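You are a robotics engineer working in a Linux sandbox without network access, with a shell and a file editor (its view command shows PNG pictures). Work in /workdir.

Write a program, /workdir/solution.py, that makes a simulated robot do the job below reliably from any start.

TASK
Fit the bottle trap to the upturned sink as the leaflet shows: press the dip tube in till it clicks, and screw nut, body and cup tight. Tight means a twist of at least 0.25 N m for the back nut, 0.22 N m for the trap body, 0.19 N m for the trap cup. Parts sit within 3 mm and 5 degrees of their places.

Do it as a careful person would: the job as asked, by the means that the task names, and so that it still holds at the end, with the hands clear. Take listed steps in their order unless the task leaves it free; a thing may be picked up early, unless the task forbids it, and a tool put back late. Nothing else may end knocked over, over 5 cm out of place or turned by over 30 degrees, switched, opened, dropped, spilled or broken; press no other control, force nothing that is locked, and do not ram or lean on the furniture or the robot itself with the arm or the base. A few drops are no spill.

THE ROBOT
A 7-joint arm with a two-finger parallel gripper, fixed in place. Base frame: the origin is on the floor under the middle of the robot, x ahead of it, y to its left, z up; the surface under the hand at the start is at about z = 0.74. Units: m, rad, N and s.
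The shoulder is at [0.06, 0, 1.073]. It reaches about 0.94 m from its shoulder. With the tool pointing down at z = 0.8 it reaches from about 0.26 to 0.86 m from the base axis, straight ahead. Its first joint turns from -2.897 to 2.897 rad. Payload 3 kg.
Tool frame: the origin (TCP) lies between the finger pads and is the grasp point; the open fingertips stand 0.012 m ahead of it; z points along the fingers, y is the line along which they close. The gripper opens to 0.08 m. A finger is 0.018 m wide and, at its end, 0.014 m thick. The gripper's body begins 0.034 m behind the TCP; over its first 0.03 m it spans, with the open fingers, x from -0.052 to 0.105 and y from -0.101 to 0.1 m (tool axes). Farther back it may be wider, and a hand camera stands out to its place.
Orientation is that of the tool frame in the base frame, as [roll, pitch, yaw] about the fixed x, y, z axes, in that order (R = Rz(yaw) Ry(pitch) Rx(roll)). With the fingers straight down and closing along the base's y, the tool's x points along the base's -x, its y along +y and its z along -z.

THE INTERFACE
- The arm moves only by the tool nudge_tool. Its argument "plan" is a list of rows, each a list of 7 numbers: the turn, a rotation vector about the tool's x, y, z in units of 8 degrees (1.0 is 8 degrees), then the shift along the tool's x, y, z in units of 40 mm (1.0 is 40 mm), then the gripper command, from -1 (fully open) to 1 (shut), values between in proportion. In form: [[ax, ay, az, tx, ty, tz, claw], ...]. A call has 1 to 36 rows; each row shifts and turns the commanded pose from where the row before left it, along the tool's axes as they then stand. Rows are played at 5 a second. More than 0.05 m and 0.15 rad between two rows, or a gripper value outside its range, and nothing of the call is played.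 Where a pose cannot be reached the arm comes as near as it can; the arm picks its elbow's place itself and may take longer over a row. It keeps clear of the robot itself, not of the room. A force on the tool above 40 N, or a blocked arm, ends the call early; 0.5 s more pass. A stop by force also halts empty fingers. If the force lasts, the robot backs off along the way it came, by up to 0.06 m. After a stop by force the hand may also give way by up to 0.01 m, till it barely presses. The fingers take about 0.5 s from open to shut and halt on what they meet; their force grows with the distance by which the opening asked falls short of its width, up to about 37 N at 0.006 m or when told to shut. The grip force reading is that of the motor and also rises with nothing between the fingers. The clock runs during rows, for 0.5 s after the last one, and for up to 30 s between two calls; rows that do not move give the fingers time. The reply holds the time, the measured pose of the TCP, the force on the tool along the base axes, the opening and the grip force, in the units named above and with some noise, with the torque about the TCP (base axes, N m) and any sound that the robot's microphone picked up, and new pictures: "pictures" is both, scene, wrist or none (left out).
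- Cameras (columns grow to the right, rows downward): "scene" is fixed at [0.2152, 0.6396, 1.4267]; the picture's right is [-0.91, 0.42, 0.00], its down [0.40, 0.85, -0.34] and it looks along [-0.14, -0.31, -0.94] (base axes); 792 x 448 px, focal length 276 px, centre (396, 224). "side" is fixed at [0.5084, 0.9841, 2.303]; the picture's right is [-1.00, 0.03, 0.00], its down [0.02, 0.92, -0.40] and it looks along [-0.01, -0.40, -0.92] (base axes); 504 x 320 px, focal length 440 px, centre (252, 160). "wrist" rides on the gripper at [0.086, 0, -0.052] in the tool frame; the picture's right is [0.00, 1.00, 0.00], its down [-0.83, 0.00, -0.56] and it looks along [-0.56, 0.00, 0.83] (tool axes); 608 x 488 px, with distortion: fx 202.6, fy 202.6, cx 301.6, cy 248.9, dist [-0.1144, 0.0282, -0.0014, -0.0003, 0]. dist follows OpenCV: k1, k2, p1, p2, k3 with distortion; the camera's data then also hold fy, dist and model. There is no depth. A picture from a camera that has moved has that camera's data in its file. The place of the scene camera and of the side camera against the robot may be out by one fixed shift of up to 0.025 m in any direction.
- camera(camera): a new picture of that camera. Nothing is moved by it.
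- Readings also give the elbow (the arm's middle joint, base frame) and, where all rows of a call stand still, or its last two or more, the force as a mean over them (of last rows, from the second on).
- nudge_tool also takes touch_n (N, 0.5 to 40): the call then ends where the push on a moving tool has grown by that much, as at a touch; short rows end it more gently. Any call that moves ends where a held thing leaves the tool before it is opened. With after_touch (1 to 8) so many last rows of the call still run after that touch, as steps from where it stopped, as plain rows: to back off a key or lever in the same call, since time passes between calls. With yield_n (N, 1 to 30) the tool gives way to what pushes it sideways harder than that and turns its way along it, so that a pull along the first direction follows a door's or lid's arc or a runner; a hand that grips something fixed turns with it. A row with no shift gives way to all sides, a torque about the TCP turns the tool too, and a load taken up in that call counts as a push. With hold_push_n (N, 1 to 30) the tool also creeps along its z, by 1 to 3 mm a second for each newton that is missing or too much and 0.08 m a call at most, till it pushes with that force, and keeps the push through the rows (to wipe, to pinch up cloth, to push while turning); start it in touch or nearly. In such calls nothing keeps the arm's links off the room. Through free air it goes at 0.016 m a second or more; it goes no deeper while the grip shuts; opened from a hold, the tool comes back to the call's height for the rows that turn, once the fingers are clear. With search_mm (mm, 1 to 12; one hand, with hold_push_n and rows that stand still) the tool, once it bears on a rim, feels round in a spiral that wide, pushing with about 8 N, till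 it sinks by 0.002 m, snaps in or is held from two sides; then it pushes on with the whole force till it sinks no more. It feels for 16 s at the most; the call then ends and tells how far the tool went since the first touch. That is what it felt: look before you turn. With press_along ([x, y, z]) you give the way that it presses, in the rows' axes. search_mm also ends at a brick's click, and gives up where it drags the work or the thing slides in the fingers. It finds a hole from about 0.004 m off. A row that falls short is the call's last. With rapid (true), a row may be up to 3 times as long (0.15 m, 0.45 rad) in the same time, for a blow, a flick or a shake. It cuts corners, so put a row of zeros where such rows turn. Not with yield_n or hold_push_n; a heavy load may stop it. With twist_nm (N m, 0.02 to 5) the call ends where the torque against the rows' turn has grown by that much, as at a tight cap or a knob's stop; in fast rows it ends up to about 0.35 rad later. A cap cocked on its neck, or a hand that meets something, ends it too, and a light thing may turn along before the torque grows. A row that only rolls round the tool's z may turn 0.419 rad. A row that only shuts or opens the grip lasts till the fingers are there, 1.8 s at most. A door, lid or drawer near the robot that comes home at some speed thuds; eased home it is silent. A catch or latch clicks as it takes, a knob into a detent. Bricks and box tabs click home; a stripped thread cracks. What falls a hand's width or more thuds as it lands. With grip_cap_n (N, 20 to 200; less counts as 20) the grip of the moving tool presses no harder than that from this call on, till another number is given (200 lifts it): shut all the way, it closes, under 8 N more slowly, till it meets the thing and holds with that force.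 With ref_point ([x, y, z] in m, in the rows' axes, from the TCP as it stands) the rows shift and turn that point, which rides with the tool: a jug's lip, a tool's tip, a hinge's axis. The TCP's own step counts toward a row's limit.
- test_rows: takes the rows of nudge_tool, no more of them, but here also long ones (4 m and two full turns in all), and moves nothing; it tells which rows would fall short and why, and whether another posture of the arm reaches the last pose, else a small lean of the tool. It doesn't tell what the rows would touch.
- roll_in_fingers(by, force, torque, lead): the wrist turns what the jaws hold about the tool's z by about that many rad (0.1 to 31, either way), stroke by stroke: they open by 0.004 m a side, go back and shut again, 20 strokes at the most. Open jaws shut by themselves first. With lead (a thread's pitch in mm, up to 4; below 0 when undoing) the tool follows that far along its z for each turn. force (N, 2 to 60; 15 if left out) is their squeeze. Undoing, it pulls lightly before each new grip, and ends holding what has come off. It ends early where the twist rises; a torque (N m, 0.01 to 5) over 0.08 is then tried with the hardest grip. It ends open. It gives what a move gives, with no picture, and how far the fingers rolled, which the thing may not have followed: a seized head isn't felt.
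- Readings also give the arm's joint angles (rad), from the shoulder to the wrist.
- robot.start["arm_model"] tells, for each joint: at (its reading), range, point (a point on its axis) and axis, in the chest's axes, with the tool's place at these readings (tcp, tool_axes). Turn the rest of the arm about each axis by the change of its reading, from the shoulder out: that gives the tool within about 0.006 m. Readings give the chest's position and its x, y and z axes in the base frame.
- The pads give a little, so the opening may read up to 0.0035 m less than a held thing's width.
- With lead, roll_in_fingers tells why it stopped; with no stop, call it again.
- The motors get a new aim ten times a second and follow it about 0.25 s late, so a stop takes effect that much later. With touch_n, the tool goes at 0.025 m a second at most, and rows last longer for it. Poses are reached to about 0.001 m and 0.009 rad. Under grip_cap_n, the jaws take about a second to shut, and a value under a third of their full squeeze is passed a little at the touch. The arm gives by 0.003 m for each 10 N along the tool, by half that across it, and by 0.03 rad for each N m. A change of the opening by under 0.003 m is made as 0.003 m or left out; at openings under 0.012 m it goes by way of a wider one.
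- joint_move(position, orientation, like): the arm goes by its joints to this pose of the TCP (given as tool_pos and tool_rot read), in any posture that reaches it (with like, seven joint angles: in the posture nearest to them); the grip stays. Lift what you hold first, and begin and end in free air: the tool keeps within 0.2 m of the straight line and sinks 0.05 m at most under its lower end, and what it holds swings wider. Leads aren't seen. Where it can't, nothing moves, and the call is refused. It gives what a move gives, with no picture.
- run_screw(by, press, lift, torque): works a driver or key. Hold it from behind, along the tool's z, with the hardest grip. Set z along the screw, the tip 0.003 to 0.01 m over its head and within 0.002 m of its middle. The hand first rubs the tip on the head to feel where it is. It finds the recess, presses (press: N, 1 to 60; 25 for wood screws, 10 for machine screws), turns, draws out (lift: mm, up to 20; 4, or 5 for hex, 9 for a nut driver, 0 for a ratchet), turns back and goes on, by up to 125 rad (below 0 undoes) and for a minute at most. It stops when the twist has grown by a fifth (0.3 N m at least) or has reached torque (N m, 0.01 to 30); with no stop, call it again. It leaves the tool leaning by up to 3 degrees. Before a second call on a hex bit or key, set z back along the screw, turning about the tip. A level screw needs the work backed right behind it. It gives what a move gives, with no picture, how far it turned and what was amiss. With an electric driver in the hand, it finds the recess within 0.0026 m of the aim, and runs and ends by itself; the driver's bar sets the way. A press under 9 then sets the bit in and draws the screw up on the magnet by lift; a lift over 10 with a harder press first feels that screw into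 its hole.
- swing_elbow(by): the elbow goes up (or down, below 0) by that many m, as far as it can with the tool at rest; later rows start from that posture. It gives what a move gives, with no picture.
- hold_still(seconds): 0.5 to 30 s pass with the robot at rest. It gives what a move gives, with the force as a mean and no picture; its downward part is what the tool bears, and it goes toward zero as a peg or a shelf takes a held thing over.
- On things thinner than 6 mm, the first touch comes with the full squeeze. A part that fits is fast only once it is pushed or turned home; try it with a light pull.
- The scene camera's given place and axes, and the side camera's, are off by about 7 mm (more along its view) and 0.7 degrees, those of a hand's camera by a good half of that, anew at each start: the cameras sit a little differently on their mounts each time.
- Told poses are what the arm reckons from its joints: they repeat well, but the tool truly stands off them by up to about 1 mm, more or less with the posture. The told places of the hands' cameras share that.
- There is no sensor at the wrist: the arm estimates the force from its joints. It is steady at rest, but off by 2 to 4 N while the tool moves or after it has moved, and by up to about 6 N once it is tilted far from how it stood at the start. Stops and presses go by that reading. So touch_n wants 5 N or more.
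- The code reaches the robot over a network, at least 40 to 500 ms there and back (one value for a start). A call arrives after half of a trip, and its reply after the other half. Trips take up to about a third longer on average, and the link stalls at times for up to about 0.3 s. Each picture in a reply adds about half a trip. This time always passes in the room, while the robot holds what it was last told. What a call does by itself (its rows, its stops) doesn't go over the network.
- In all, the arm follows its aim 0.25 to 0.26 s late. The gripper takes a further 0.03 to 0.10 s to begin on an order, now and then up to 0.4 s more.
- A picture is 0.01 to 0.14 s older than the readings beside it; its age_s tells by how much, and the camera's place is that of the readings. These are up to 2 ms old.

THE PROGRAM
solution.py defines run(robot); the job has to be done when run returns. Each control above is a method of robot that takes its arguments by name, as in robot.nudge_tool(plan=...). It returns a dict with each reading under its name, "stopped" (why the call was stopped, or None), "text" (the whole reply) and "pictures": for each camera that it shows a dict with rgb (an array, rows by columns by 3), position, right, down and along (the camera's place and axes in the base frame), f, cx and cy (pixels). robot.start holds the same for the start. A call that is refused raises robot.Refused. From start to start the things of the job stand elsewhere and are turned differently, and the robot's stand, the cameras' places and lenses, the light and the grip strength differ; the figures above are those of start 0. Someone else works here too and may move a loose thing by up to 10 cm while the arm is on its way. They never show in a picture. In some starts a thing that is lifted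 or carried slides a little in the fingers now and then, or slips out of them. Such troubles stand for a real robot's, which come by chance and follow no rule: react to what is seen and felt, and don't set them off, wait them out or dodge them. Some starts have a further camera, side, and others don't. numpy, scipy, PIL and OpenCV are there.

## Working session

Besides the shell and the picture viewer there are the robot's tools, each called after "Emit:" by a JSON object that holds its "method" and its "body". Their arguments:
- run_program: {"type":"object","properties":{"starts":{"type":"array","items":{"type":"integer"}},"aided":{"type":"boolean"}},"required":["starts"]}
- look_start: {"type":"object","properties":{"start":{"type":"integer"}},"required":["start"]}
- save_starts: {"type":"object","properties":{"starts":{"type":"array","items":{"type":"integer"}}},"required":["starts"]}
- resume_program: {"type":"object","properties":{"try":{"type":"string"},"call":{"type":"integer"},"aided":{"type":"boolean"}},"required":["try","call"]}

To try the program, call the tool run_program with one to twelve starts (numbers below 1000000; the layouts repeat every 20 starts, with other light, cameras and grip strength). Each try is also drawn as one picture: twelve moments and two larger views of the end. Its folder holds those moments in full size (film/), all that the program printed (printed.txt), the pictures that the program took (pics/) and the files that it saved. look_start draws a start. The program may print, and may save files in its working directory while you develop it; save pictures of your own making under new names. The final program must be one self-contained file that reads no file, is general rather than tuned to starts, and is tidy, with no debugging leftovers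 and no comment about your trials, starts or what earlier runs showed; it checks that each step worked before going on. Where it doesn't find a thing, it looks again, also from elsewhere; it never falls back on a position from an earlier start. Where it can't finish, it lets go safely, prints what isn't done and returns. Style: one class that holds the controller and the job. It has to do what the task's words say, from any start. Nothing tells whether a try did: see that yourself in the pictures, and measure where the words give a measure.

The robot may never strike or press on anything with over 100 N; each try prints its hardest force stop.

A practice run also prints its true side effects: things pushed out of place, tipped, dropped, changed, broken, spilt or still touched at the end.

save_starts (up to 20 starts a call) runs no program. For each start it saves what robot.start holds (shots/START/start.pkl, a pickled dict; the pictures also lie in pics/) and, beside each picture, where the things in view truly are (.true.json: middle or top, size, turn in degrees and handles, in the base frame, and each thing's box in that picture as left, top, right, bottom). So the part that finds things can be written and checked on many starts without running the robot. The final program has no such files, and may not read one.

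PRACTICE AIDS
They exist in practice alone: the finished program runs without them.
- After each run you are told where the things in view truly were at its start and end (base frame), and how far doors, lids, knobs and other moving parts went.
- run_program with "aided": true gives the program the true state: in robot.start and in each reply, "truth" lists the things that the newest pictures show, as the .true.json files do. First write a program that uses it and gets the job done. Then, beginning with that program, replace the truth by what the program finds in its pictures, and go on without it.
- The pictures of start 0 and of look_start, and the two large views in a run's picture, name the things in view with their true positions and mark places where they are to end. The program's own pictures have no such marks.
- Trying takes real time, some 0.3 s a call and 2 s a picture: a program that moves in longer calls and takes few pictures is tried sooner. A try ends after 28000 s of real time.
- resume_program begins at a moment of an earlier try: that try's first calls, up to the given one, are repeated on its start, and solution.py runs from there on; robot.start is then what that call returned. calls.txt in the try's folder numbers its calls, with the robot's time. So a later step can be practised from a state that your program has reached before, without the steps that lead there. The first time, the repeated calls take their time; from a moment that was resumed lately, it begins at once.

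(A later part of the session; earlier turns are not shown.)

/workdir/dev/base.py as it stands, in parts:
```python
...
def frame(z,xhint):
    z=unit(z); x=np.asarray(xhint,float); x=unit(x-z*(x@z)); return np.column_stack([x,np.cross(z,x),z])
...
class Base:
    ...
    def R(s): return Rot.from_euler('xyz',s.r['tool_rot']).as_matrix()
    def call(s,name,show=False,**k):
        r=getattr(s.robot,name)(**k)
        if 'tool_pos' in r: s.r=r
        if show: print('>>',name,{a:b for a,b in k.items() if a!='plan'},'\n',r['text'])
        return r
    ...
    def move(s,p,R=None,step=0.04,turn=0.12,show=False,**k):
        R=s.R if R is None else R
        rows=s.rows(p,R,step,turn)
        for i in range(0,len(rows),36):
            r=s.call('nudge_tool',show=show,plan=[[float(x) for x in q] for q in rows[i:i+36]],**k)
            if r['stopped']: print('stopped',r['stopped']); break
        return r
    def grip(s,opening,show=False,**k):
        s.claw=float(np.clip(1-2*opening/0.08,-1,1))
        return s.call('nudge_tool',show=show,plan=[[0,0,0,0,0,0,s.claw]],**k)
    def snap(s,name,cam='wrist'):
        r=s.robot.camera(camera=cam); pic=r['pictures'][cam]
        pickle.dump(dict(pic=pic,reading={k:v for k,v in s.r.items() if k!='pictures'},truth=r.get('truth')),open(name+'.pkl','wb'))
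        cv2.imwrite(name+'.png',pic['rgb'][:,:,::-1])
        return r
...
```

```bash
cd /workdir; head -40 runs/004_start4/printed.txt; cat > dev/vis.py <<'EOF'
import cv2,numpy as np,pickle
def proj(pic,P):
    P=np.atleast_2d(P)-pic['position']
    x=P@pic['right'];y=P@pic['down'];z=P@pic['along']
    x=x/z;y=y/z
    if 'dist' in pic:
        k1,k2,p1,p2,k3=pic['dist']; r2=x*x+y*y; g=1+k1*r2+k2*r2**2+k3*r2**3
        x,y=x*g+2*p1*x*y+p2*(r2+2*x*x), y*g+p1*(r2+2*y*y)+2*p2*x*y
    return np.column_stack([pic['cx']+pic['f']*x,pic['cy']+pic.get('fy',pic['f'])*y])
def crop(pic,c,half=110,scale=2.5,flip=True):
    u,v=proj(pic,c)[0]
    im=cv2.getRectSubPix(pic['rgb'][:,:,::-1].copy(),(2*half,2*half),(float(u),float(v)))
    im=cv2.resize(im,None,fx=scale,fy=scale,interpolation=cv2.INTER_CUBIC)
    return im[::-1,::-1].copy() if flip else im
def grid(ims,n):
    ims=list(ims)
    while len(ims)%n: ims.append(ims[0]*0)
    return np.vstack([np.hstack(ims[i:i+n]) for i in range(0,len(ims),n)])
EOF
python3 -c "
import sys; sys.path.insert(0,'dev')
from vis import *
things={'sink':[0.347,0.353,0.85],'body':[0.501,0.156,0.777],'tube':[0.606,0.171,0.765],'cup':[0.692,0.185,0.778],'seal':[0.149,0.583,0.762],'washer':[0.086,0.674,0.762],'gasket':[0.122,0.733,0.757],'nut':[0.236,0.702,0.756]}
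import os
for n,c in things.items():
    ims=[crop(pickle.load(open(f'runs/004_start4/{n}{k}.pkl','rb'))['pic'],c,*((130,2.2) if n in('body','tube') else (90,3))) for k in range(6) if os.path.exists(f'runs/004_start4/{n}{k}.pkl')]
    cv2.imwrite(f'dev/{n}.png',grid(ims,3))
"
```

```text
>> joint_move {'position': [np.float64(0.3861687607370922), np.float64(0.39181865724230613), np.float64(1.0357)], 'orientation': [np.float64(-3.141592653589793), np.float64(0.0), np.float64(-2.3476232715242)]} 
 clock: 3.7
tool_pos: [0.3865, 0.3922, 1.035]
tool_rot: [3.14, -0.005, -2.344]
wrist_force: [0.5, 1.1, -0.1]
ft_torque: [-0.09, 0.14, 0.0]
opening: 0.08
grip_force: 0.0
joint angles: [0.974, -0.07, -0.096, 2.246, -0.005, 0.969, 0.084]
elbow: [0.1, 0.0451, 1.394]
chest position: [0.0001, 0.0001, 1.0729]
chest axes: [[1.0, 0.0, 0.0], [0.0, 1.0, 0.0], [0.0, 0.0, 1.0]]
sink 0 [0.0004 0.0006 0.0008] [0.953, 0.131, -0.077, 2.356, 0.016, 0.653, 0.07]
sink 1 [ 0.0006 -0.0001  0.0001] [1.307, 0.002, -0.578, 2.731, -0.831, -0.038, 0.773]
sink 2 [ 0.0007 -0.0007  0.0005] [-0.23, 0.063, 1.171, 2.513, -0.658, 0.707, 2.073]
sink 3 [ 0.0001 -0.0002 -0.0003] [1.974, 0.075, -1.077, 2.477, 0.035, 0.799, -3.417]
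sink 4 [ 0.0006 -0.0005 -0.0001] [0.717, 0.01, 0.127, 2.553, 0.641, 0.593, -1.887]
sink 5 [ 0.0004  0.     -0.0007] [0.913, 0.061, -0.059, 2.443, 0.295, 0.822, -2.431]
body 0 [0.0002 0.0003 0.0003] [0.478, 0.36, -0.134, 2.304, 0.096, 0.487, -0.04]
body 1 [ 0.0007  0.     -0.0001] [0.749, 0.367, -0.218, 2.339, 2.15, -0.037, -1.895]
body 2 [ 0.0004  0.0001 -0.0001] [1.375, 0.45, -0.923, 2.515, 0.01, 0.354, 1.588]
body 3 [-0.0001  0.0001  0.0002] [2.087, -1.326, -1.691, 2.293, -1.325, 1.545, -2.597]
body 4 [ 0.0003  0.0001 -0.0006] [0.784, 0.297, -0.429, 2.443, 0.986, 0.56, -2.208]
body 5 [ 0.0005  0.0007 -0.0001] [0.248, 0.278, 0.063, 2.372, 0.365, 0.757, -2.56]
tube 0 [0.0005 0.0003 0.0009] [0.787, 0.728, -0.429, 1.766, 0.421, 0.735, -0.225]
tube 1 [ 0.0012 -0.0011 -0.0003] [0.682, 0.578, -0.155, 2.145, 0.995, -0.003, -0.785]
tube 2 [-0.0003 -0.0005 -0.0003] [1.134, 0.709, -0.702, 2.04, 0.166, 0.536, 1.452]
tube 3 [ 0.0001  0.0005 -0.    ] [0.143, 0.59, 0.279, 1.902, -0.29, 0.941, -3.248]
tube 4 [-0.0004 -0.0007 -0.0007] [0.696, 0.586, -0.335, 1.991, 0.874, 0.703, -2.058]
tube 5 [0.0003 0.     0.0001] [0.326, 0.592, 0.042, 1.874, 0.298, 0.929, -2.478]
cup 0 [ 0.0002 -0.0006 -0.0002] [0.653, 0.881, -0.476, 1.468, 0.463, 0.902, -0.223]
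cup 1 [ 0.0003  0.0003 -0.0004] [0.712, 0.681, -0.358, 1.96, 0.908, 0.162, -0.649]
cup 2 [ 0.0001  0.0001 -0.0002] [1.248, 1.129, -1.075, 1.754, 0.813, 0.84, 1.056]
cup 3 [0.0002 0.0009 0.0001] [0.621, 0.74, -0.389, 1.634, 0.208, 1.073, -3.58]
cup 4 [ 0.0015 -0.0005  0.0004] [0.602, 0.714, -0.405, 1.747, 0.859, 0.848, -1.993]
cup 5 [0.     0.     0.0002] [0.216, 0.719, 0.037, 1.606, 0.272, 1.065, -2.443]
seal 0 [-0.0003  0.0003 -0.0003] [1.986, 0.787, -0.634, 1.789, 0.637, 0.782, -0.291]
seal 1 [-0.0005 -0.0001  0.0006] [1.583, 0.559, -0.131, 2.196, 0.222, 0.138, -0.052]
seal 2 [ 0.0007 -0.0001 -0.0002] [2.063, 0.693, -0.614, 2.049, 0.401, 0.539, 1.293]
seal 3 [0.0007 0.0001 0.0005] [1.33, 0.543, 0.077, 2.11, -0.091, 0.494, -3.337]
```

View /workdir/dev/body.png

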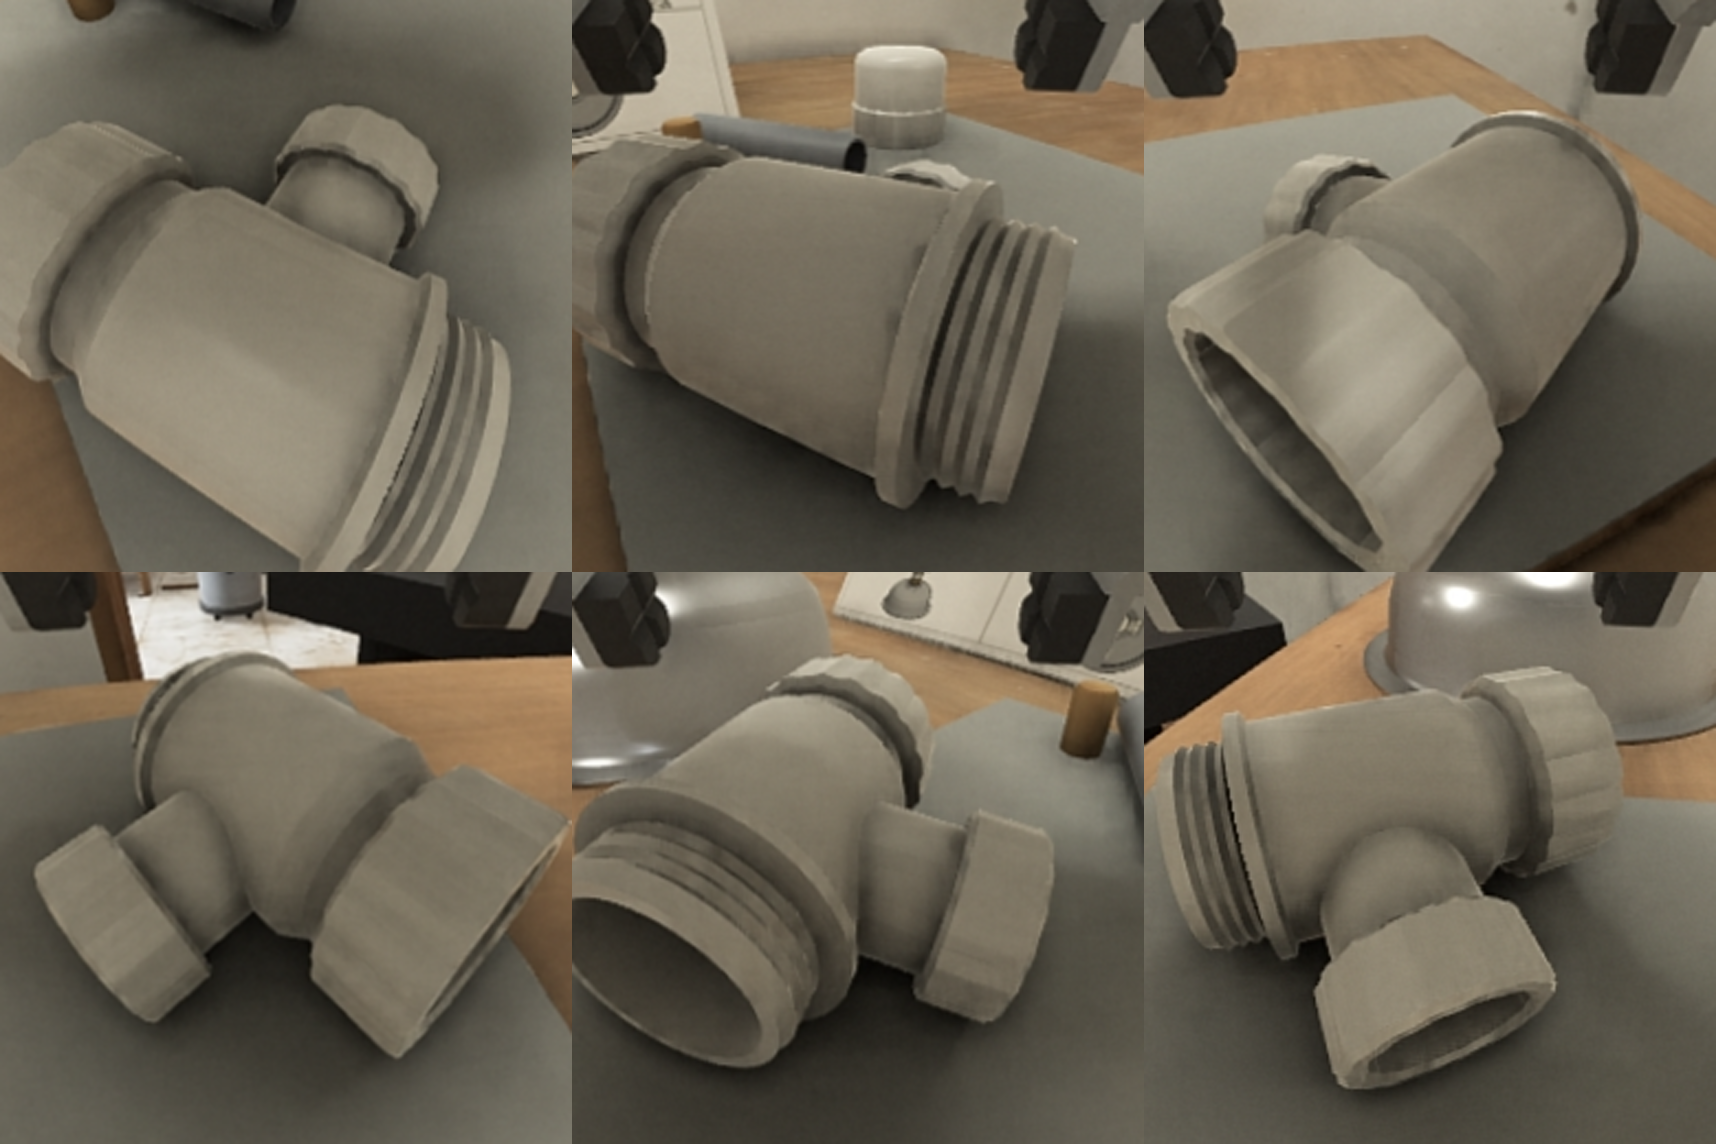

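View /workdir/dev/sink.png

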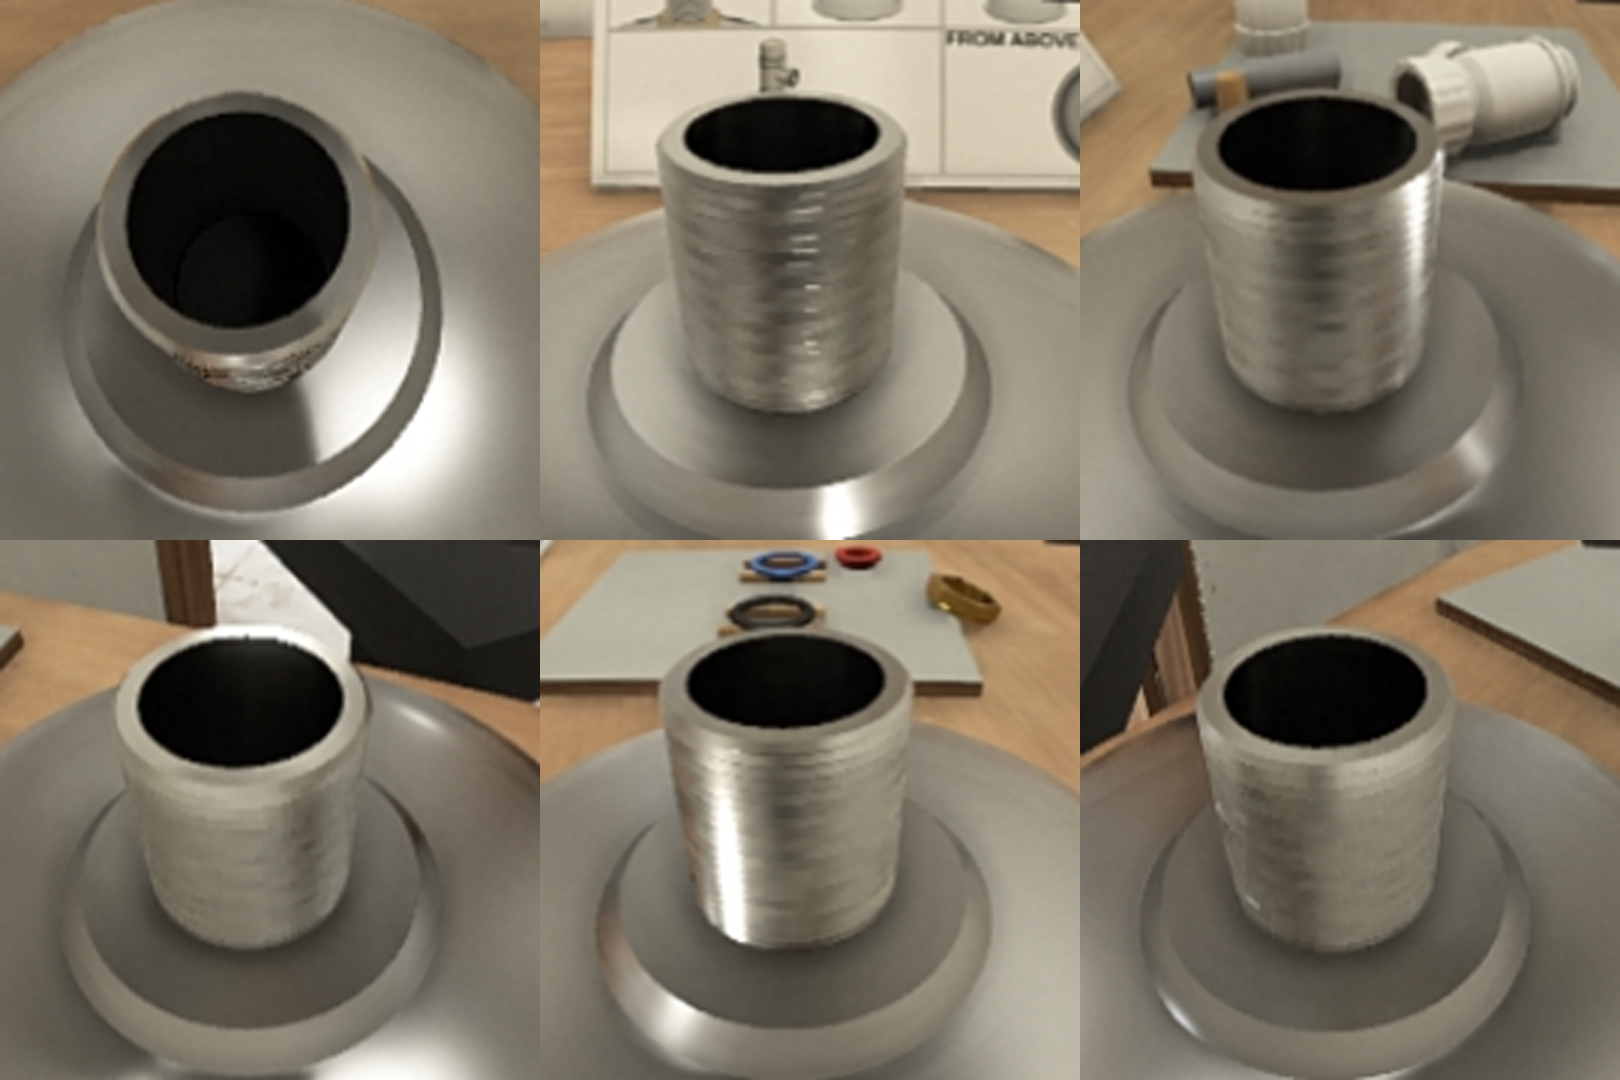

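View /workdir/dev/tube.png

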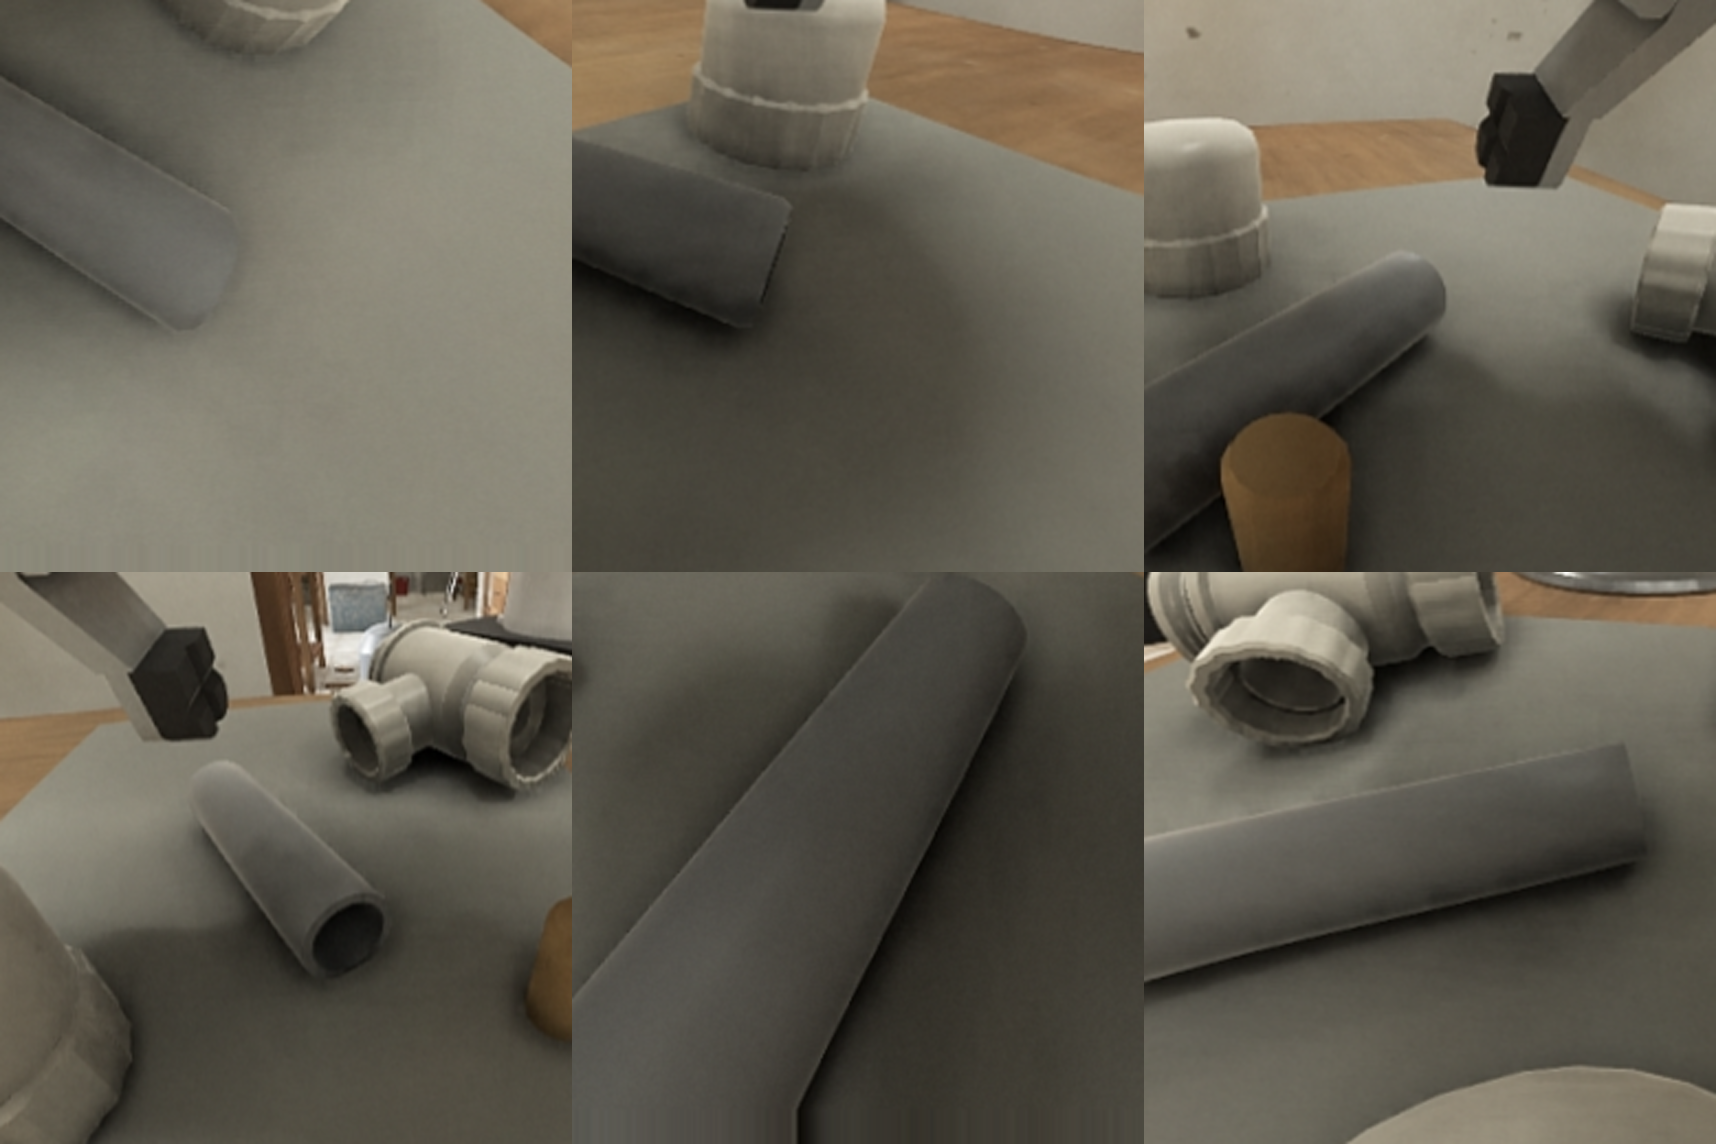

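```bash
cd /workdir; python3 -c "
import sys; sys.path.insert(0,'dev')
from vis import *
things={'cup':[0.692,0.185,0.778],'seal':[0.149,0.583,0.762],'washer':[0.086,0.674,0.762],'gasket':[0.122,0.733,0.757],'nut':[0.236,0.702,0.756]}
ims=[]
for n,c in things.items():
    ims+=[crop(pickle.load(open(f'runs/004_start4/{n}{k}.pkl','rb'))['pic'],c,80,2.5) for k in (0,1,2,4)]
cv2.imwrite(f'dev/parts.png',grid(ims,4))
"
```

```text
(no output)
```

View /workdir/dev/parts.png

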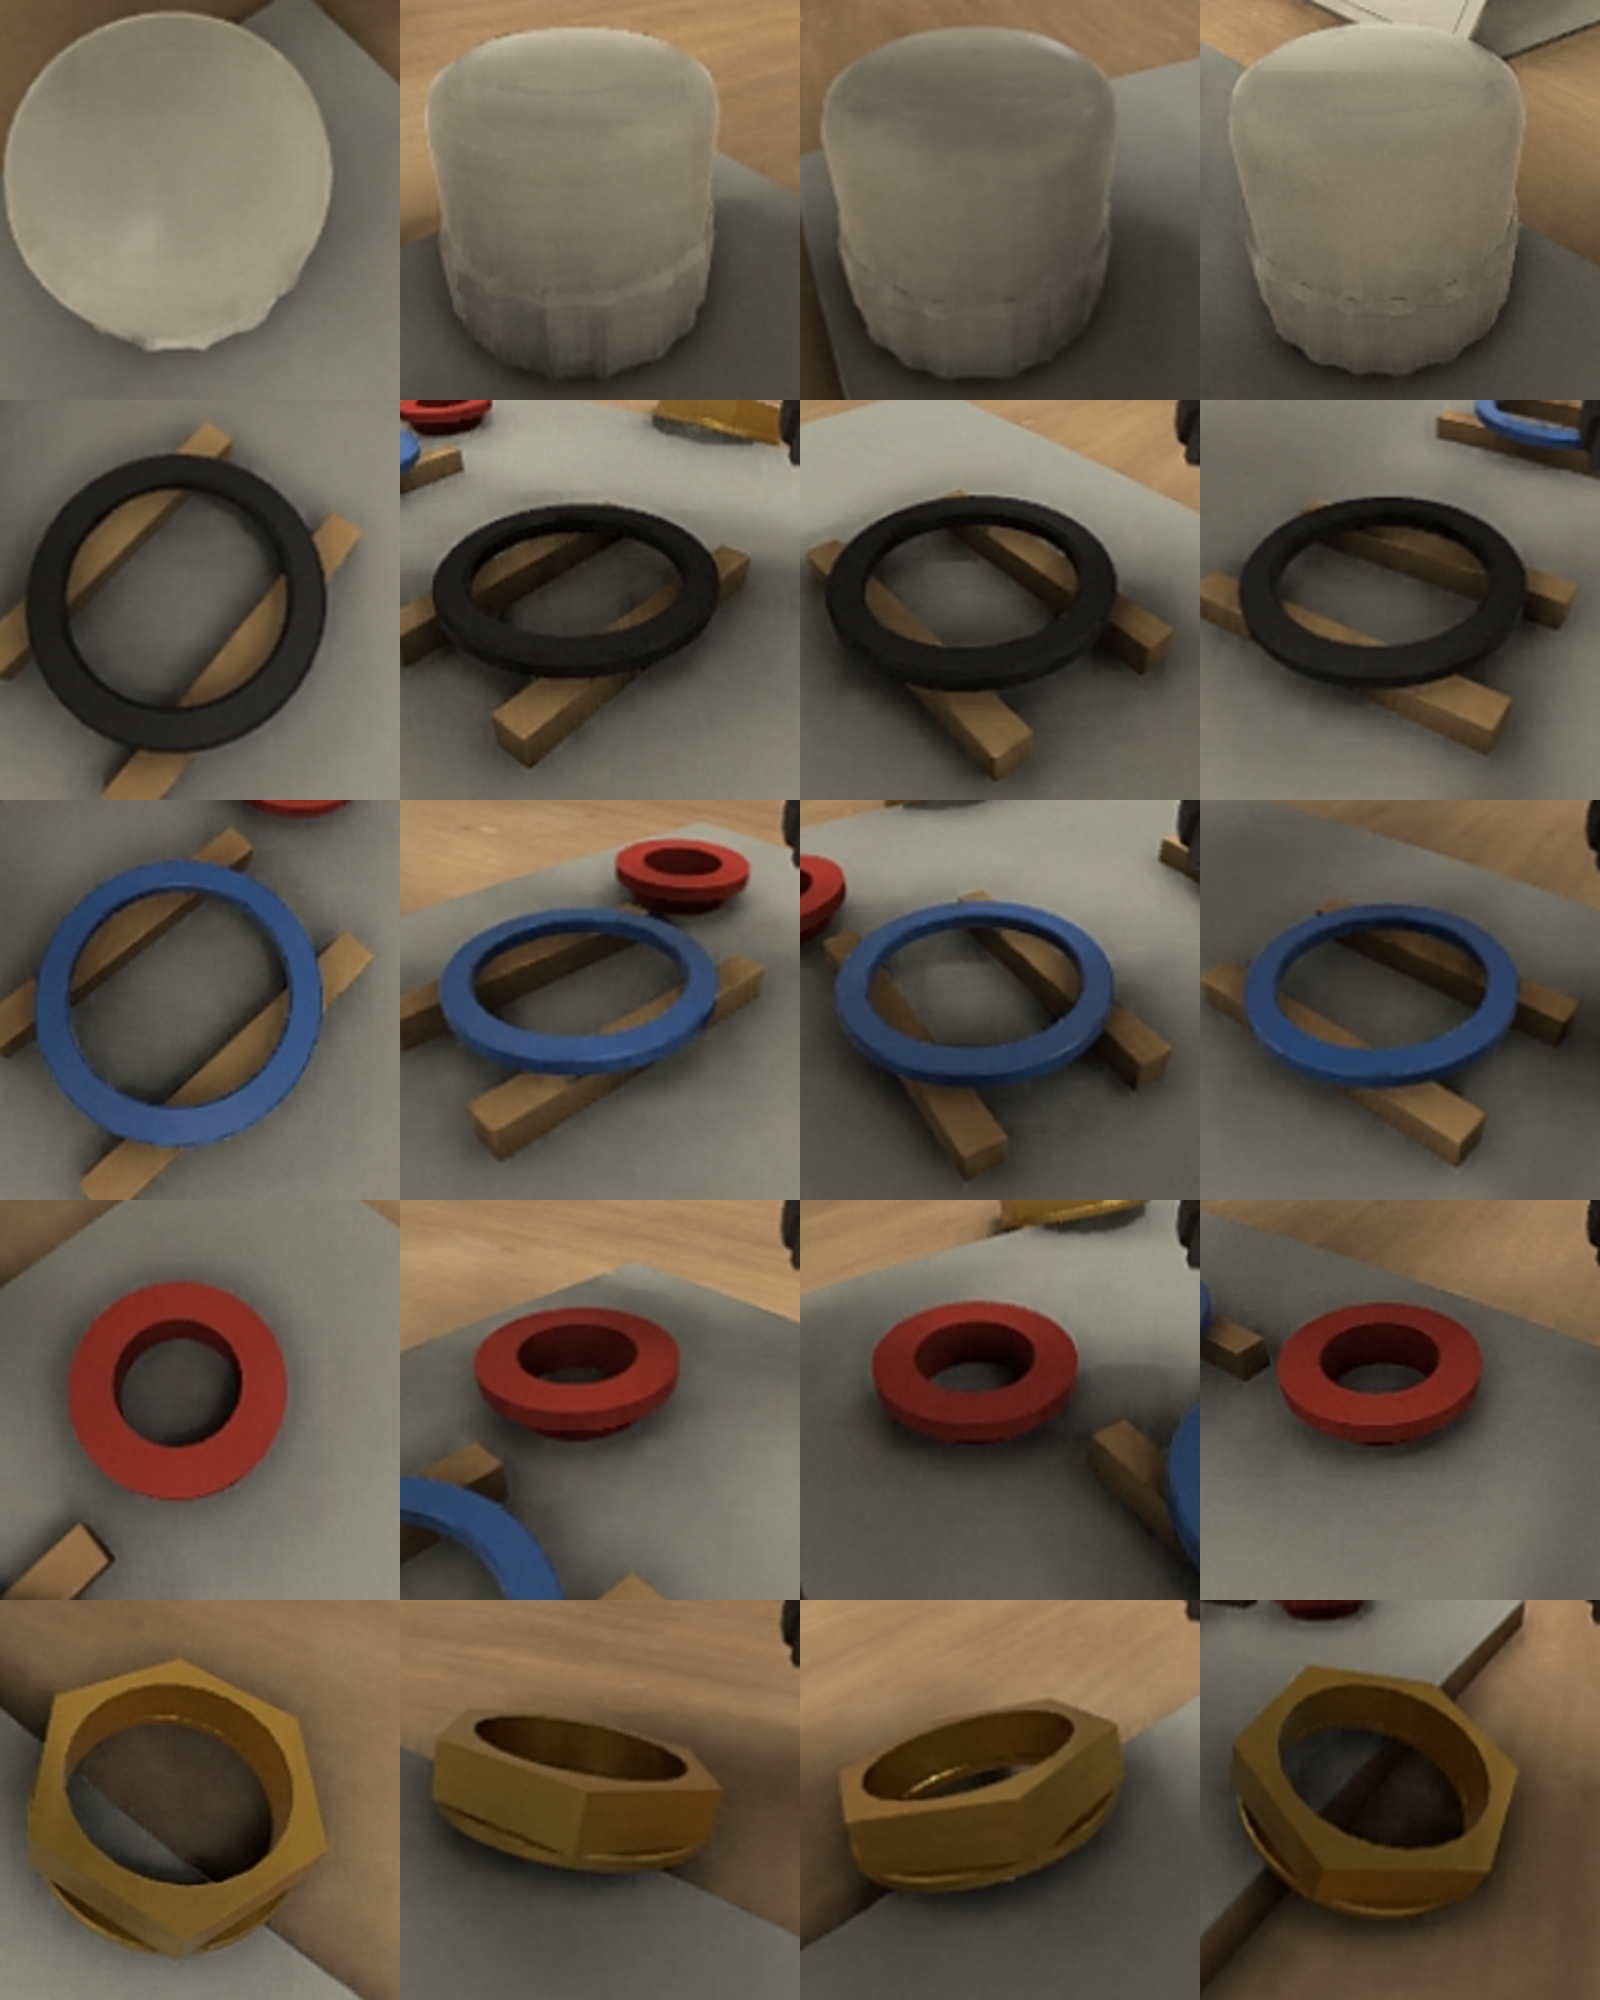

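View /workdir/runs/004_start4/film.png

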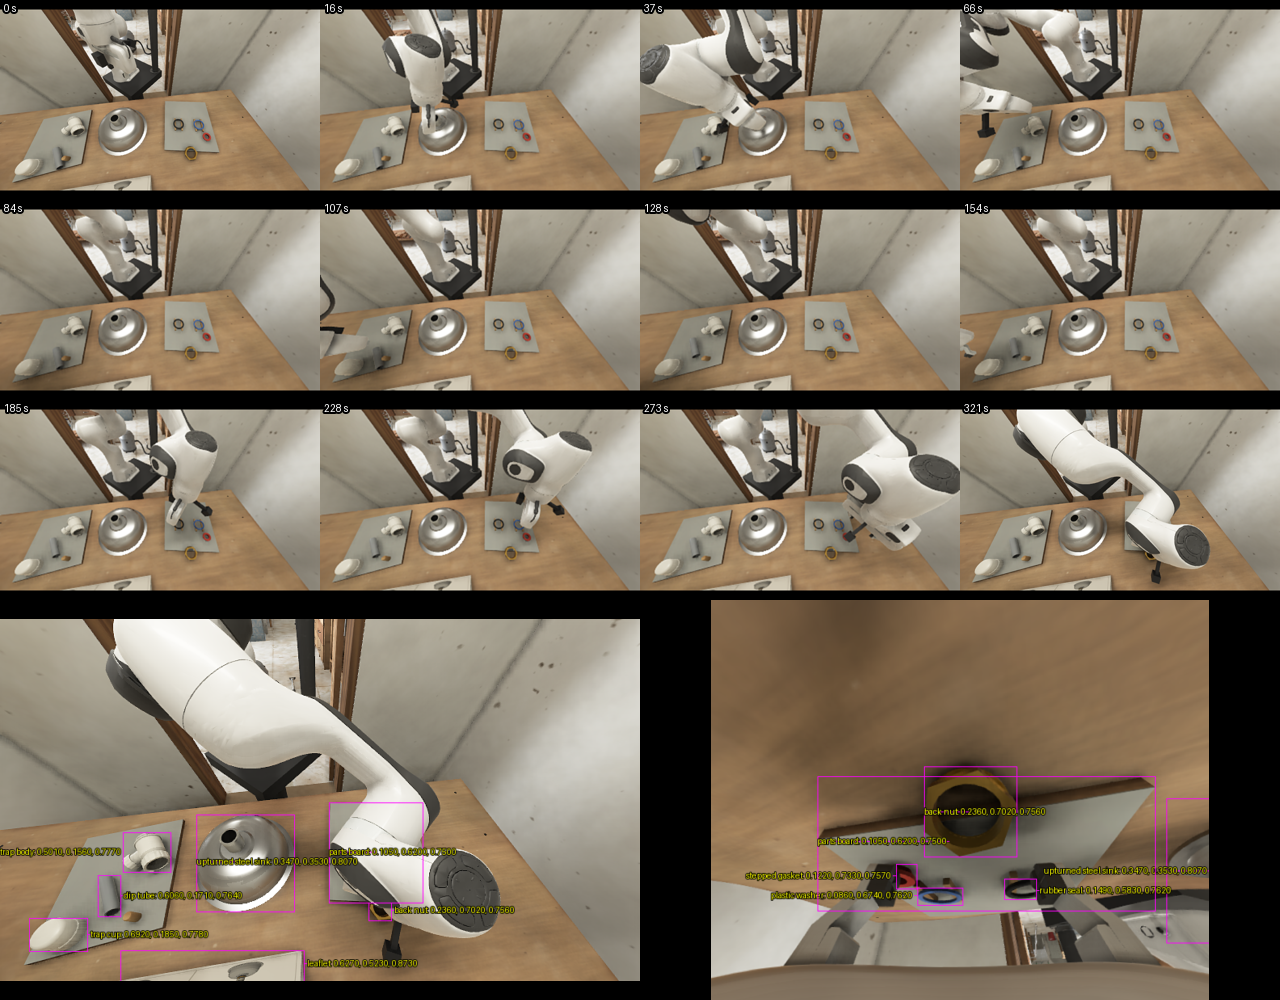

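```bash
cd /workdir; cat > dev/cal1.py <<'EOF'
import sys; sys.path.insert(0,'dev')
from vis import *
from scipy.spatial.transform import Rotation as Rot
from scipy.optimize import least_squares
from scipy import ndimage as ni
np.set_printoptions(precision=4,suppress=True)
def rays(pic,uv):
    K=np.array([[pic['f'],0,pic['cx']],[0,pic.get('fy',pic['f']),pic['cy']],[0,0,1]])
    n=cv2.undistortPointsIter(np.asarray(uv,np.float64).reshape(-1,1,2),K,np.array(pic.get('dist',np.zeros(5))),None,None,(3,50,1e-9)).reshape(-1,2)
    return np.column_stack([n,np.ones(len(n))])
def fix(pic,x):
    C=np.column_stack([pic['right'],pic['down'],pic['along']])
    q=dict(pic); q['position']=pic['position']+C@x[:3]; C=C@Rot.from_rotvec(x[3:6]).as_matrix()
    q['right'],q['down'],q['along']=C.T
    return q
if __name__=='__main__':
    pics=[pickle.load(open(f'runs/004_start4/sink{k}.pkl','rb'))['pic'] for k in range(6)]
    E=[]
    for p in pics:
        g=p['rgb'].astype(float).mean(2); u,v=proj(p,[0.347,0.353,0.874])[0]
        a=np.linspace(0,2*np.pi,72,endpoint=False); r=np.arange(0,60,0.1); pts=[]
        for t in a:
            prof=ni.map_coordinates(g,[v+r*np.sin(t),u+r*np.cos(t)],order=1)
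            i=np.argmax(prof>45); hi=prof[i+15:i+20].mean(); lo=prof[i-25:i-15].mean(); i=np.argmax(prof>(hi+lo)/2)
            pts.append([u+r[i]*np.cos(t),v+r[i]*np.sin(t)])
        E.append(rays(p,pts))
    def res(x):
        out=[]
        for p,e in zip(pics,E):
            q=fix(p,x); C=np.column_stack([q['right'],q['down'],q['along']]); d=e@C.T
            P=q['position']+d*((x[8]-q['position'][2])/d[:,2])[:,None]
            out.append((np.hypot(P[:,0]-x[6],P[:,1]-x[7])-x[9])*1000)
        return np.concatenate(out+[x[:3]/0.004*1,x[3:6]/0.007*1])
    s=least_squares(res,[0,0,0,0,0,0,0.347,0.353,0.874,0.0165],x_scale=0.001)
    print(s.x, [round(np.std(s.fun[i*72:i*72+72]),2) for i in range(6)])
    np.save('dev/cal4.npy',s.x)
EOF
python3 dev/cal1.py
```

```text
[-0.0045 -0.0034  0.0057  0.0029  0.0008  0.0022  0.3474  0.3537  0.8743
  0.0163] [np.float64(0.06), np.float64(0.31), np.float64(0.17), np.float64(0.82), np.float64(0.3), np.float64(0.1)]
```

```bash
cd /workdir; cat >> dev/base.py <<'EOF'
    def brief(s,tag=''):
        r=s.r
        extra=[l for l in r['text'].split('\n') if l.split(':')[0] not in ('clock','tool_pos','tool_rot','wrist_force','ft_torque','opening','grip_force','joint angles','elbow','chest position','chest axes',"joints allow a turn about the tool's z of")]
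        print(tag,'t',r['clock'],'p',r['tool_pos'],'rot',r['tool_rot'],'F',r['wrist_force'],'T',r['ft_torque'],'op',r['opening'],r['grip_force'],'q7',r['joint angles'][6],extra or '')
    def truth(s,name,cam='wrist'):
        for c in (cam,'scene'):
            r=s.robot.camera(camera=c)
            for t in (r['truth']['things'] if isinstance(r['truth'],dict) else r['truth']):
                if t['name']==name: return t
    def tell(s,name,snap=None):
        t=None
        if snap:
            r=s.snap(snap)
            t=next((t for t in (r['truth']['things'] if isinstance(r['truth'],dict) else r['truth']) if t['name']==name),None)
        t=t or s.truth(name)
        print('   ',name,t and (t['centre'],t['size'],'yaw',t['yaw'],'tilt',t['tilt'],'in tool',s.R.T@(np.array(t['centre'])-s.p)))
        return t
Z=np.array([0,0,1.])
def down(a): return frame(-Z,[-np.cos(a),-np.sin(a),0])
EOF
cat > dev/e3.py <<'EOF'
def run(robot):
    b=Base(robot)
    sink=np.array([0.441,0.226,0.874])
    for name,c,ops in (('rubber seal',[0.265,0.466,0.7625],[0.06,0.056,0.052]),('plastic washer',[0.179,0.534,0.762],[0.059,0.054])):
        c=np.array(c); R=down(np.radians(-38+90))
        b.move([b.p[0],b.p[1],0.96]); b.move([c[0],c[1],0.96],R); b.move(c+[0,0,0.05]); b.grip(0.072)
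        t=b.tell(name,name[0]+'0'); c[:2]=t['centre'][:2]
        b.move([c[0],c[1],0.7665],R,step=0.01); b.brief('down')
        for i,o in enumerate(ops):
            b.grip(o); b.brief('grip %.3f'%o); b.tell(name,name[0]+'g%d'%i)
        b.move(b.p+[0,0,0.03],R,step=0.01); b.brief('lift'); b.tell(name,name[0]+'l')
        b.move([c[0],c[1],0.92],R); b.move(sink+[0,0,0.03],R); b.move(sink+[0,0,0.015],R); b.brief('over'); t=b.tell(name,name[0]+'o')
        off=np.array(t['centre'])-b.p; off[2]=0
        b.move(sink-off+[0,0,0.012],R)
        b.move(sink-off+[0,0,-0.03],R,step=0.004,touch_n=5); b.brief('on'); t=b.tell(name,name[0]+'n')
        b.move(sink-off+[0,0,-0.055],R,step=0.002,touch_n=5); b.brief('touch'); t=b.tell(name,name[0]+'t')
        for i in range(2):
            b.call('nudge_tool',plan=[[0,0,0,0,0,0,b.claw]]*2); b.brief('zero')
        b.grip(0.072); b.brief('open'); b.move(sink+[0,0,0.03],R); b.tell(name,name[0]+'e')
EOF
cat dev/base.py dev/e3.py > solution.py
```

```text
(no output)
```

Emit:
{"method": "run_program", "body": {"starts": [13], "aided": true}}

```text
start 13: the program ran to its end; ended at 56 s after 54 calls; force stops 1, the hardest at 40 N; side effects: none; picture: runs/005_start13/film.png
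truly, at the start (base frame, m): upturned steel sink middle [0.441, 0.226, 0.807], turned -72.0 degrees; rubber seal middle [0.265, 0.466, 0.762], turned -38.0 degrees; plastic washer middle [0.179, 0.534, 0.762], turned -38.0 degrees; stepped gasket middle [0.155, 0.464, 0.757], turned 29.0 degrees; back nut middle [0.346, 0.503, 0.759], turned 29.0 degrees; trap body middle [0.7, 0.087, 0.777], turned -141.0 degrees; dip tube middle [0.61, 0.051, 0.765], turned -96.0 degrees; trap cup middle [0.855, 0.025, 0.778], turned -68.0 degrees; parts board middle [0.213, 0.488, 0.75], turned -38.0 degrees
truly, at the end (base frame, m): upturned steel sink middle [0.441, 0.227, 0.807], turned -72.0 degrees; rubber seal middle [0.263, 0.467, 0.762], turned -39.0 degrees; plastic washer middle [0.441, 0.226, 0.83], turned -38.0 degrees; stepped gasket middle [0.155, 0.464, 0.757], turned 29.0 degrees; back nut middle [0.346, 0.504, 0.759], turned 29.0 degrees; trap body middle [0.7, 0.087, 0.777], turned -141.0 degrees; dip tube middle [0.61, 0.051, 0.765], turned -96.0 degrees; trap cup middle [0.855, 0.025, 0.778], turned -68.0 degrees; parts board middle [0.704, 0.039, 0.761], turned -45.0 degrees; leaflet middle [0.675, 0.516, 0.873], turned -40.0 degrees; parts board middle [0.212, 0.488, 0.75], turned -38.0 degrees
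.0006, -0.0003,  0.0043]))
grip 0.054 t 41.1 p [0.1791, 0.5346, 0.7663] rot [-3.137, 0.003, -2.236] F [-0.1, 0.5, 0.6] T [0.08, 0.09, -0.02] op 0.055 18.0 q7 0.436 ['mean force: [-0.1, 0.55, 0.65]']
    plastic washer ([0.179, 0.534, 0.762], [0.056, 0.056, 0.004], 'yaw', -38.0, 'tilt', 0, 'in tool', array([ 0.0005, -0.0003,  0.0043]))
lift t 42.5 p [0.1786, 0.5338, 0.7969] rot [3.138, 0.0, -2.236] F [-0.3, 0.5, 0.2] T [-0.04, 0.12, -0.2] op 0.055 18.1 q7 0.429 
    plastic washer ([0.179, 0.534, 0.793], [0.056, 0.056, 0.004], 'yaw', -38.0, 'tilt', 1, 'in tool', array([-0.0004, -0.0002,  0.0039]))
over t 47.5 p [0.4406, 0.2265, 0.889] rot [3.138, 0.002, -2.231] F [-0.6, 1.9, 0.5] T [-0.23, 0.06, -0.05] op 0.055 17.8 q7 -0.393 
    plastic washer ([0.44, 0.226, 0.885], [0.056, 0.056, 0.004], 'yaw', -38.0, 'tilt', 1, 'in tool', array([0.0008, 0.0002, 0.004 ]))
on t 51.1 p [0.4418, 0.2265, 0.8438] rot [3.141, -0.002, -2.229] F [-1.3, -0.2, 0.0] T [0.05, -0.04, 0.0] op 0.055 17.9 q7 -0.494 
    plastic washer ([0.441, 0.226, 0.84], [0.056, 0.056, 0.004], 'yaw', -38.0, 'tilt', 1, 'in tool', array([0.0009, 0.0003, 0.0038]))
stopped stopped in row 4: the force on the tool passed its limit at 40 N (the readings are from after the stop); the commanded pose is now the measured one
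touch t 52.4 p [0.4416, 0.2266, 0.841] rot [3.141, -0.002, -2.229] F [-0.4, 0.7, 0.5] T [0.01, 0.19, -0.05] op 0.055 17.9 q7 -0.499 ['stops so far: 1, the hardest at 40 N', 'stopped in row 4: the force on the tool passed its limit at 40 N (the readings are from after the stop); the commanded pose is now the measured one']
    plastic washer ([0.441, 0.226, 0.836], [0.056, 0.056, 0.004], 'yaw', -38.0, 'tilt', 1, 'in tool', array([0.0008, 0.0001, 0.005 ]))
zero t 53.5 p [0.4417, 0.2265, 0.8409] rot [3.141, -0.002, -2.229] F [0.5, 1.2, 0.8] T [0.0, 0.29, -0.06] op 0.055 17.5 q7 -0.499 ['mean force: [0.19, 0.96, 1.05]', 'stops so far: 1, the hardest at 40 N']
zero t 54.4 p [0.4417, 0.2265, 0.8408] rot [3.141, -0.003, -2.229] F [0.4, 1.1, 1.1] T [-0.01, 0.29, -0.07] op 0.055 18.0 q7 -0.497 ['mean force: [0.46, 1.2, 1.16]', 'stops so far: 1, the hardest at 40 N']
open t 55.4 p [0.4416, 0.2266, 0.8408] rot [3.141, -0.002, -2.229] F [0.5, 1.2, 1.1] T [-0.01, 0.27, -0.04] op 0.072 0.1 q7 -0.499 ['mean force: [0.48, 1.18, 1.2]', 'stops so far: 1, the hardest at 40 N']
    plastic washer ([0.441, 0.226, 0.83], [0.056, 0.056, 0.004], 'yaw', -38.0, 'tilt', 0, 'in tool', array([0.0001, 0.0002, 0.0743]))
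```

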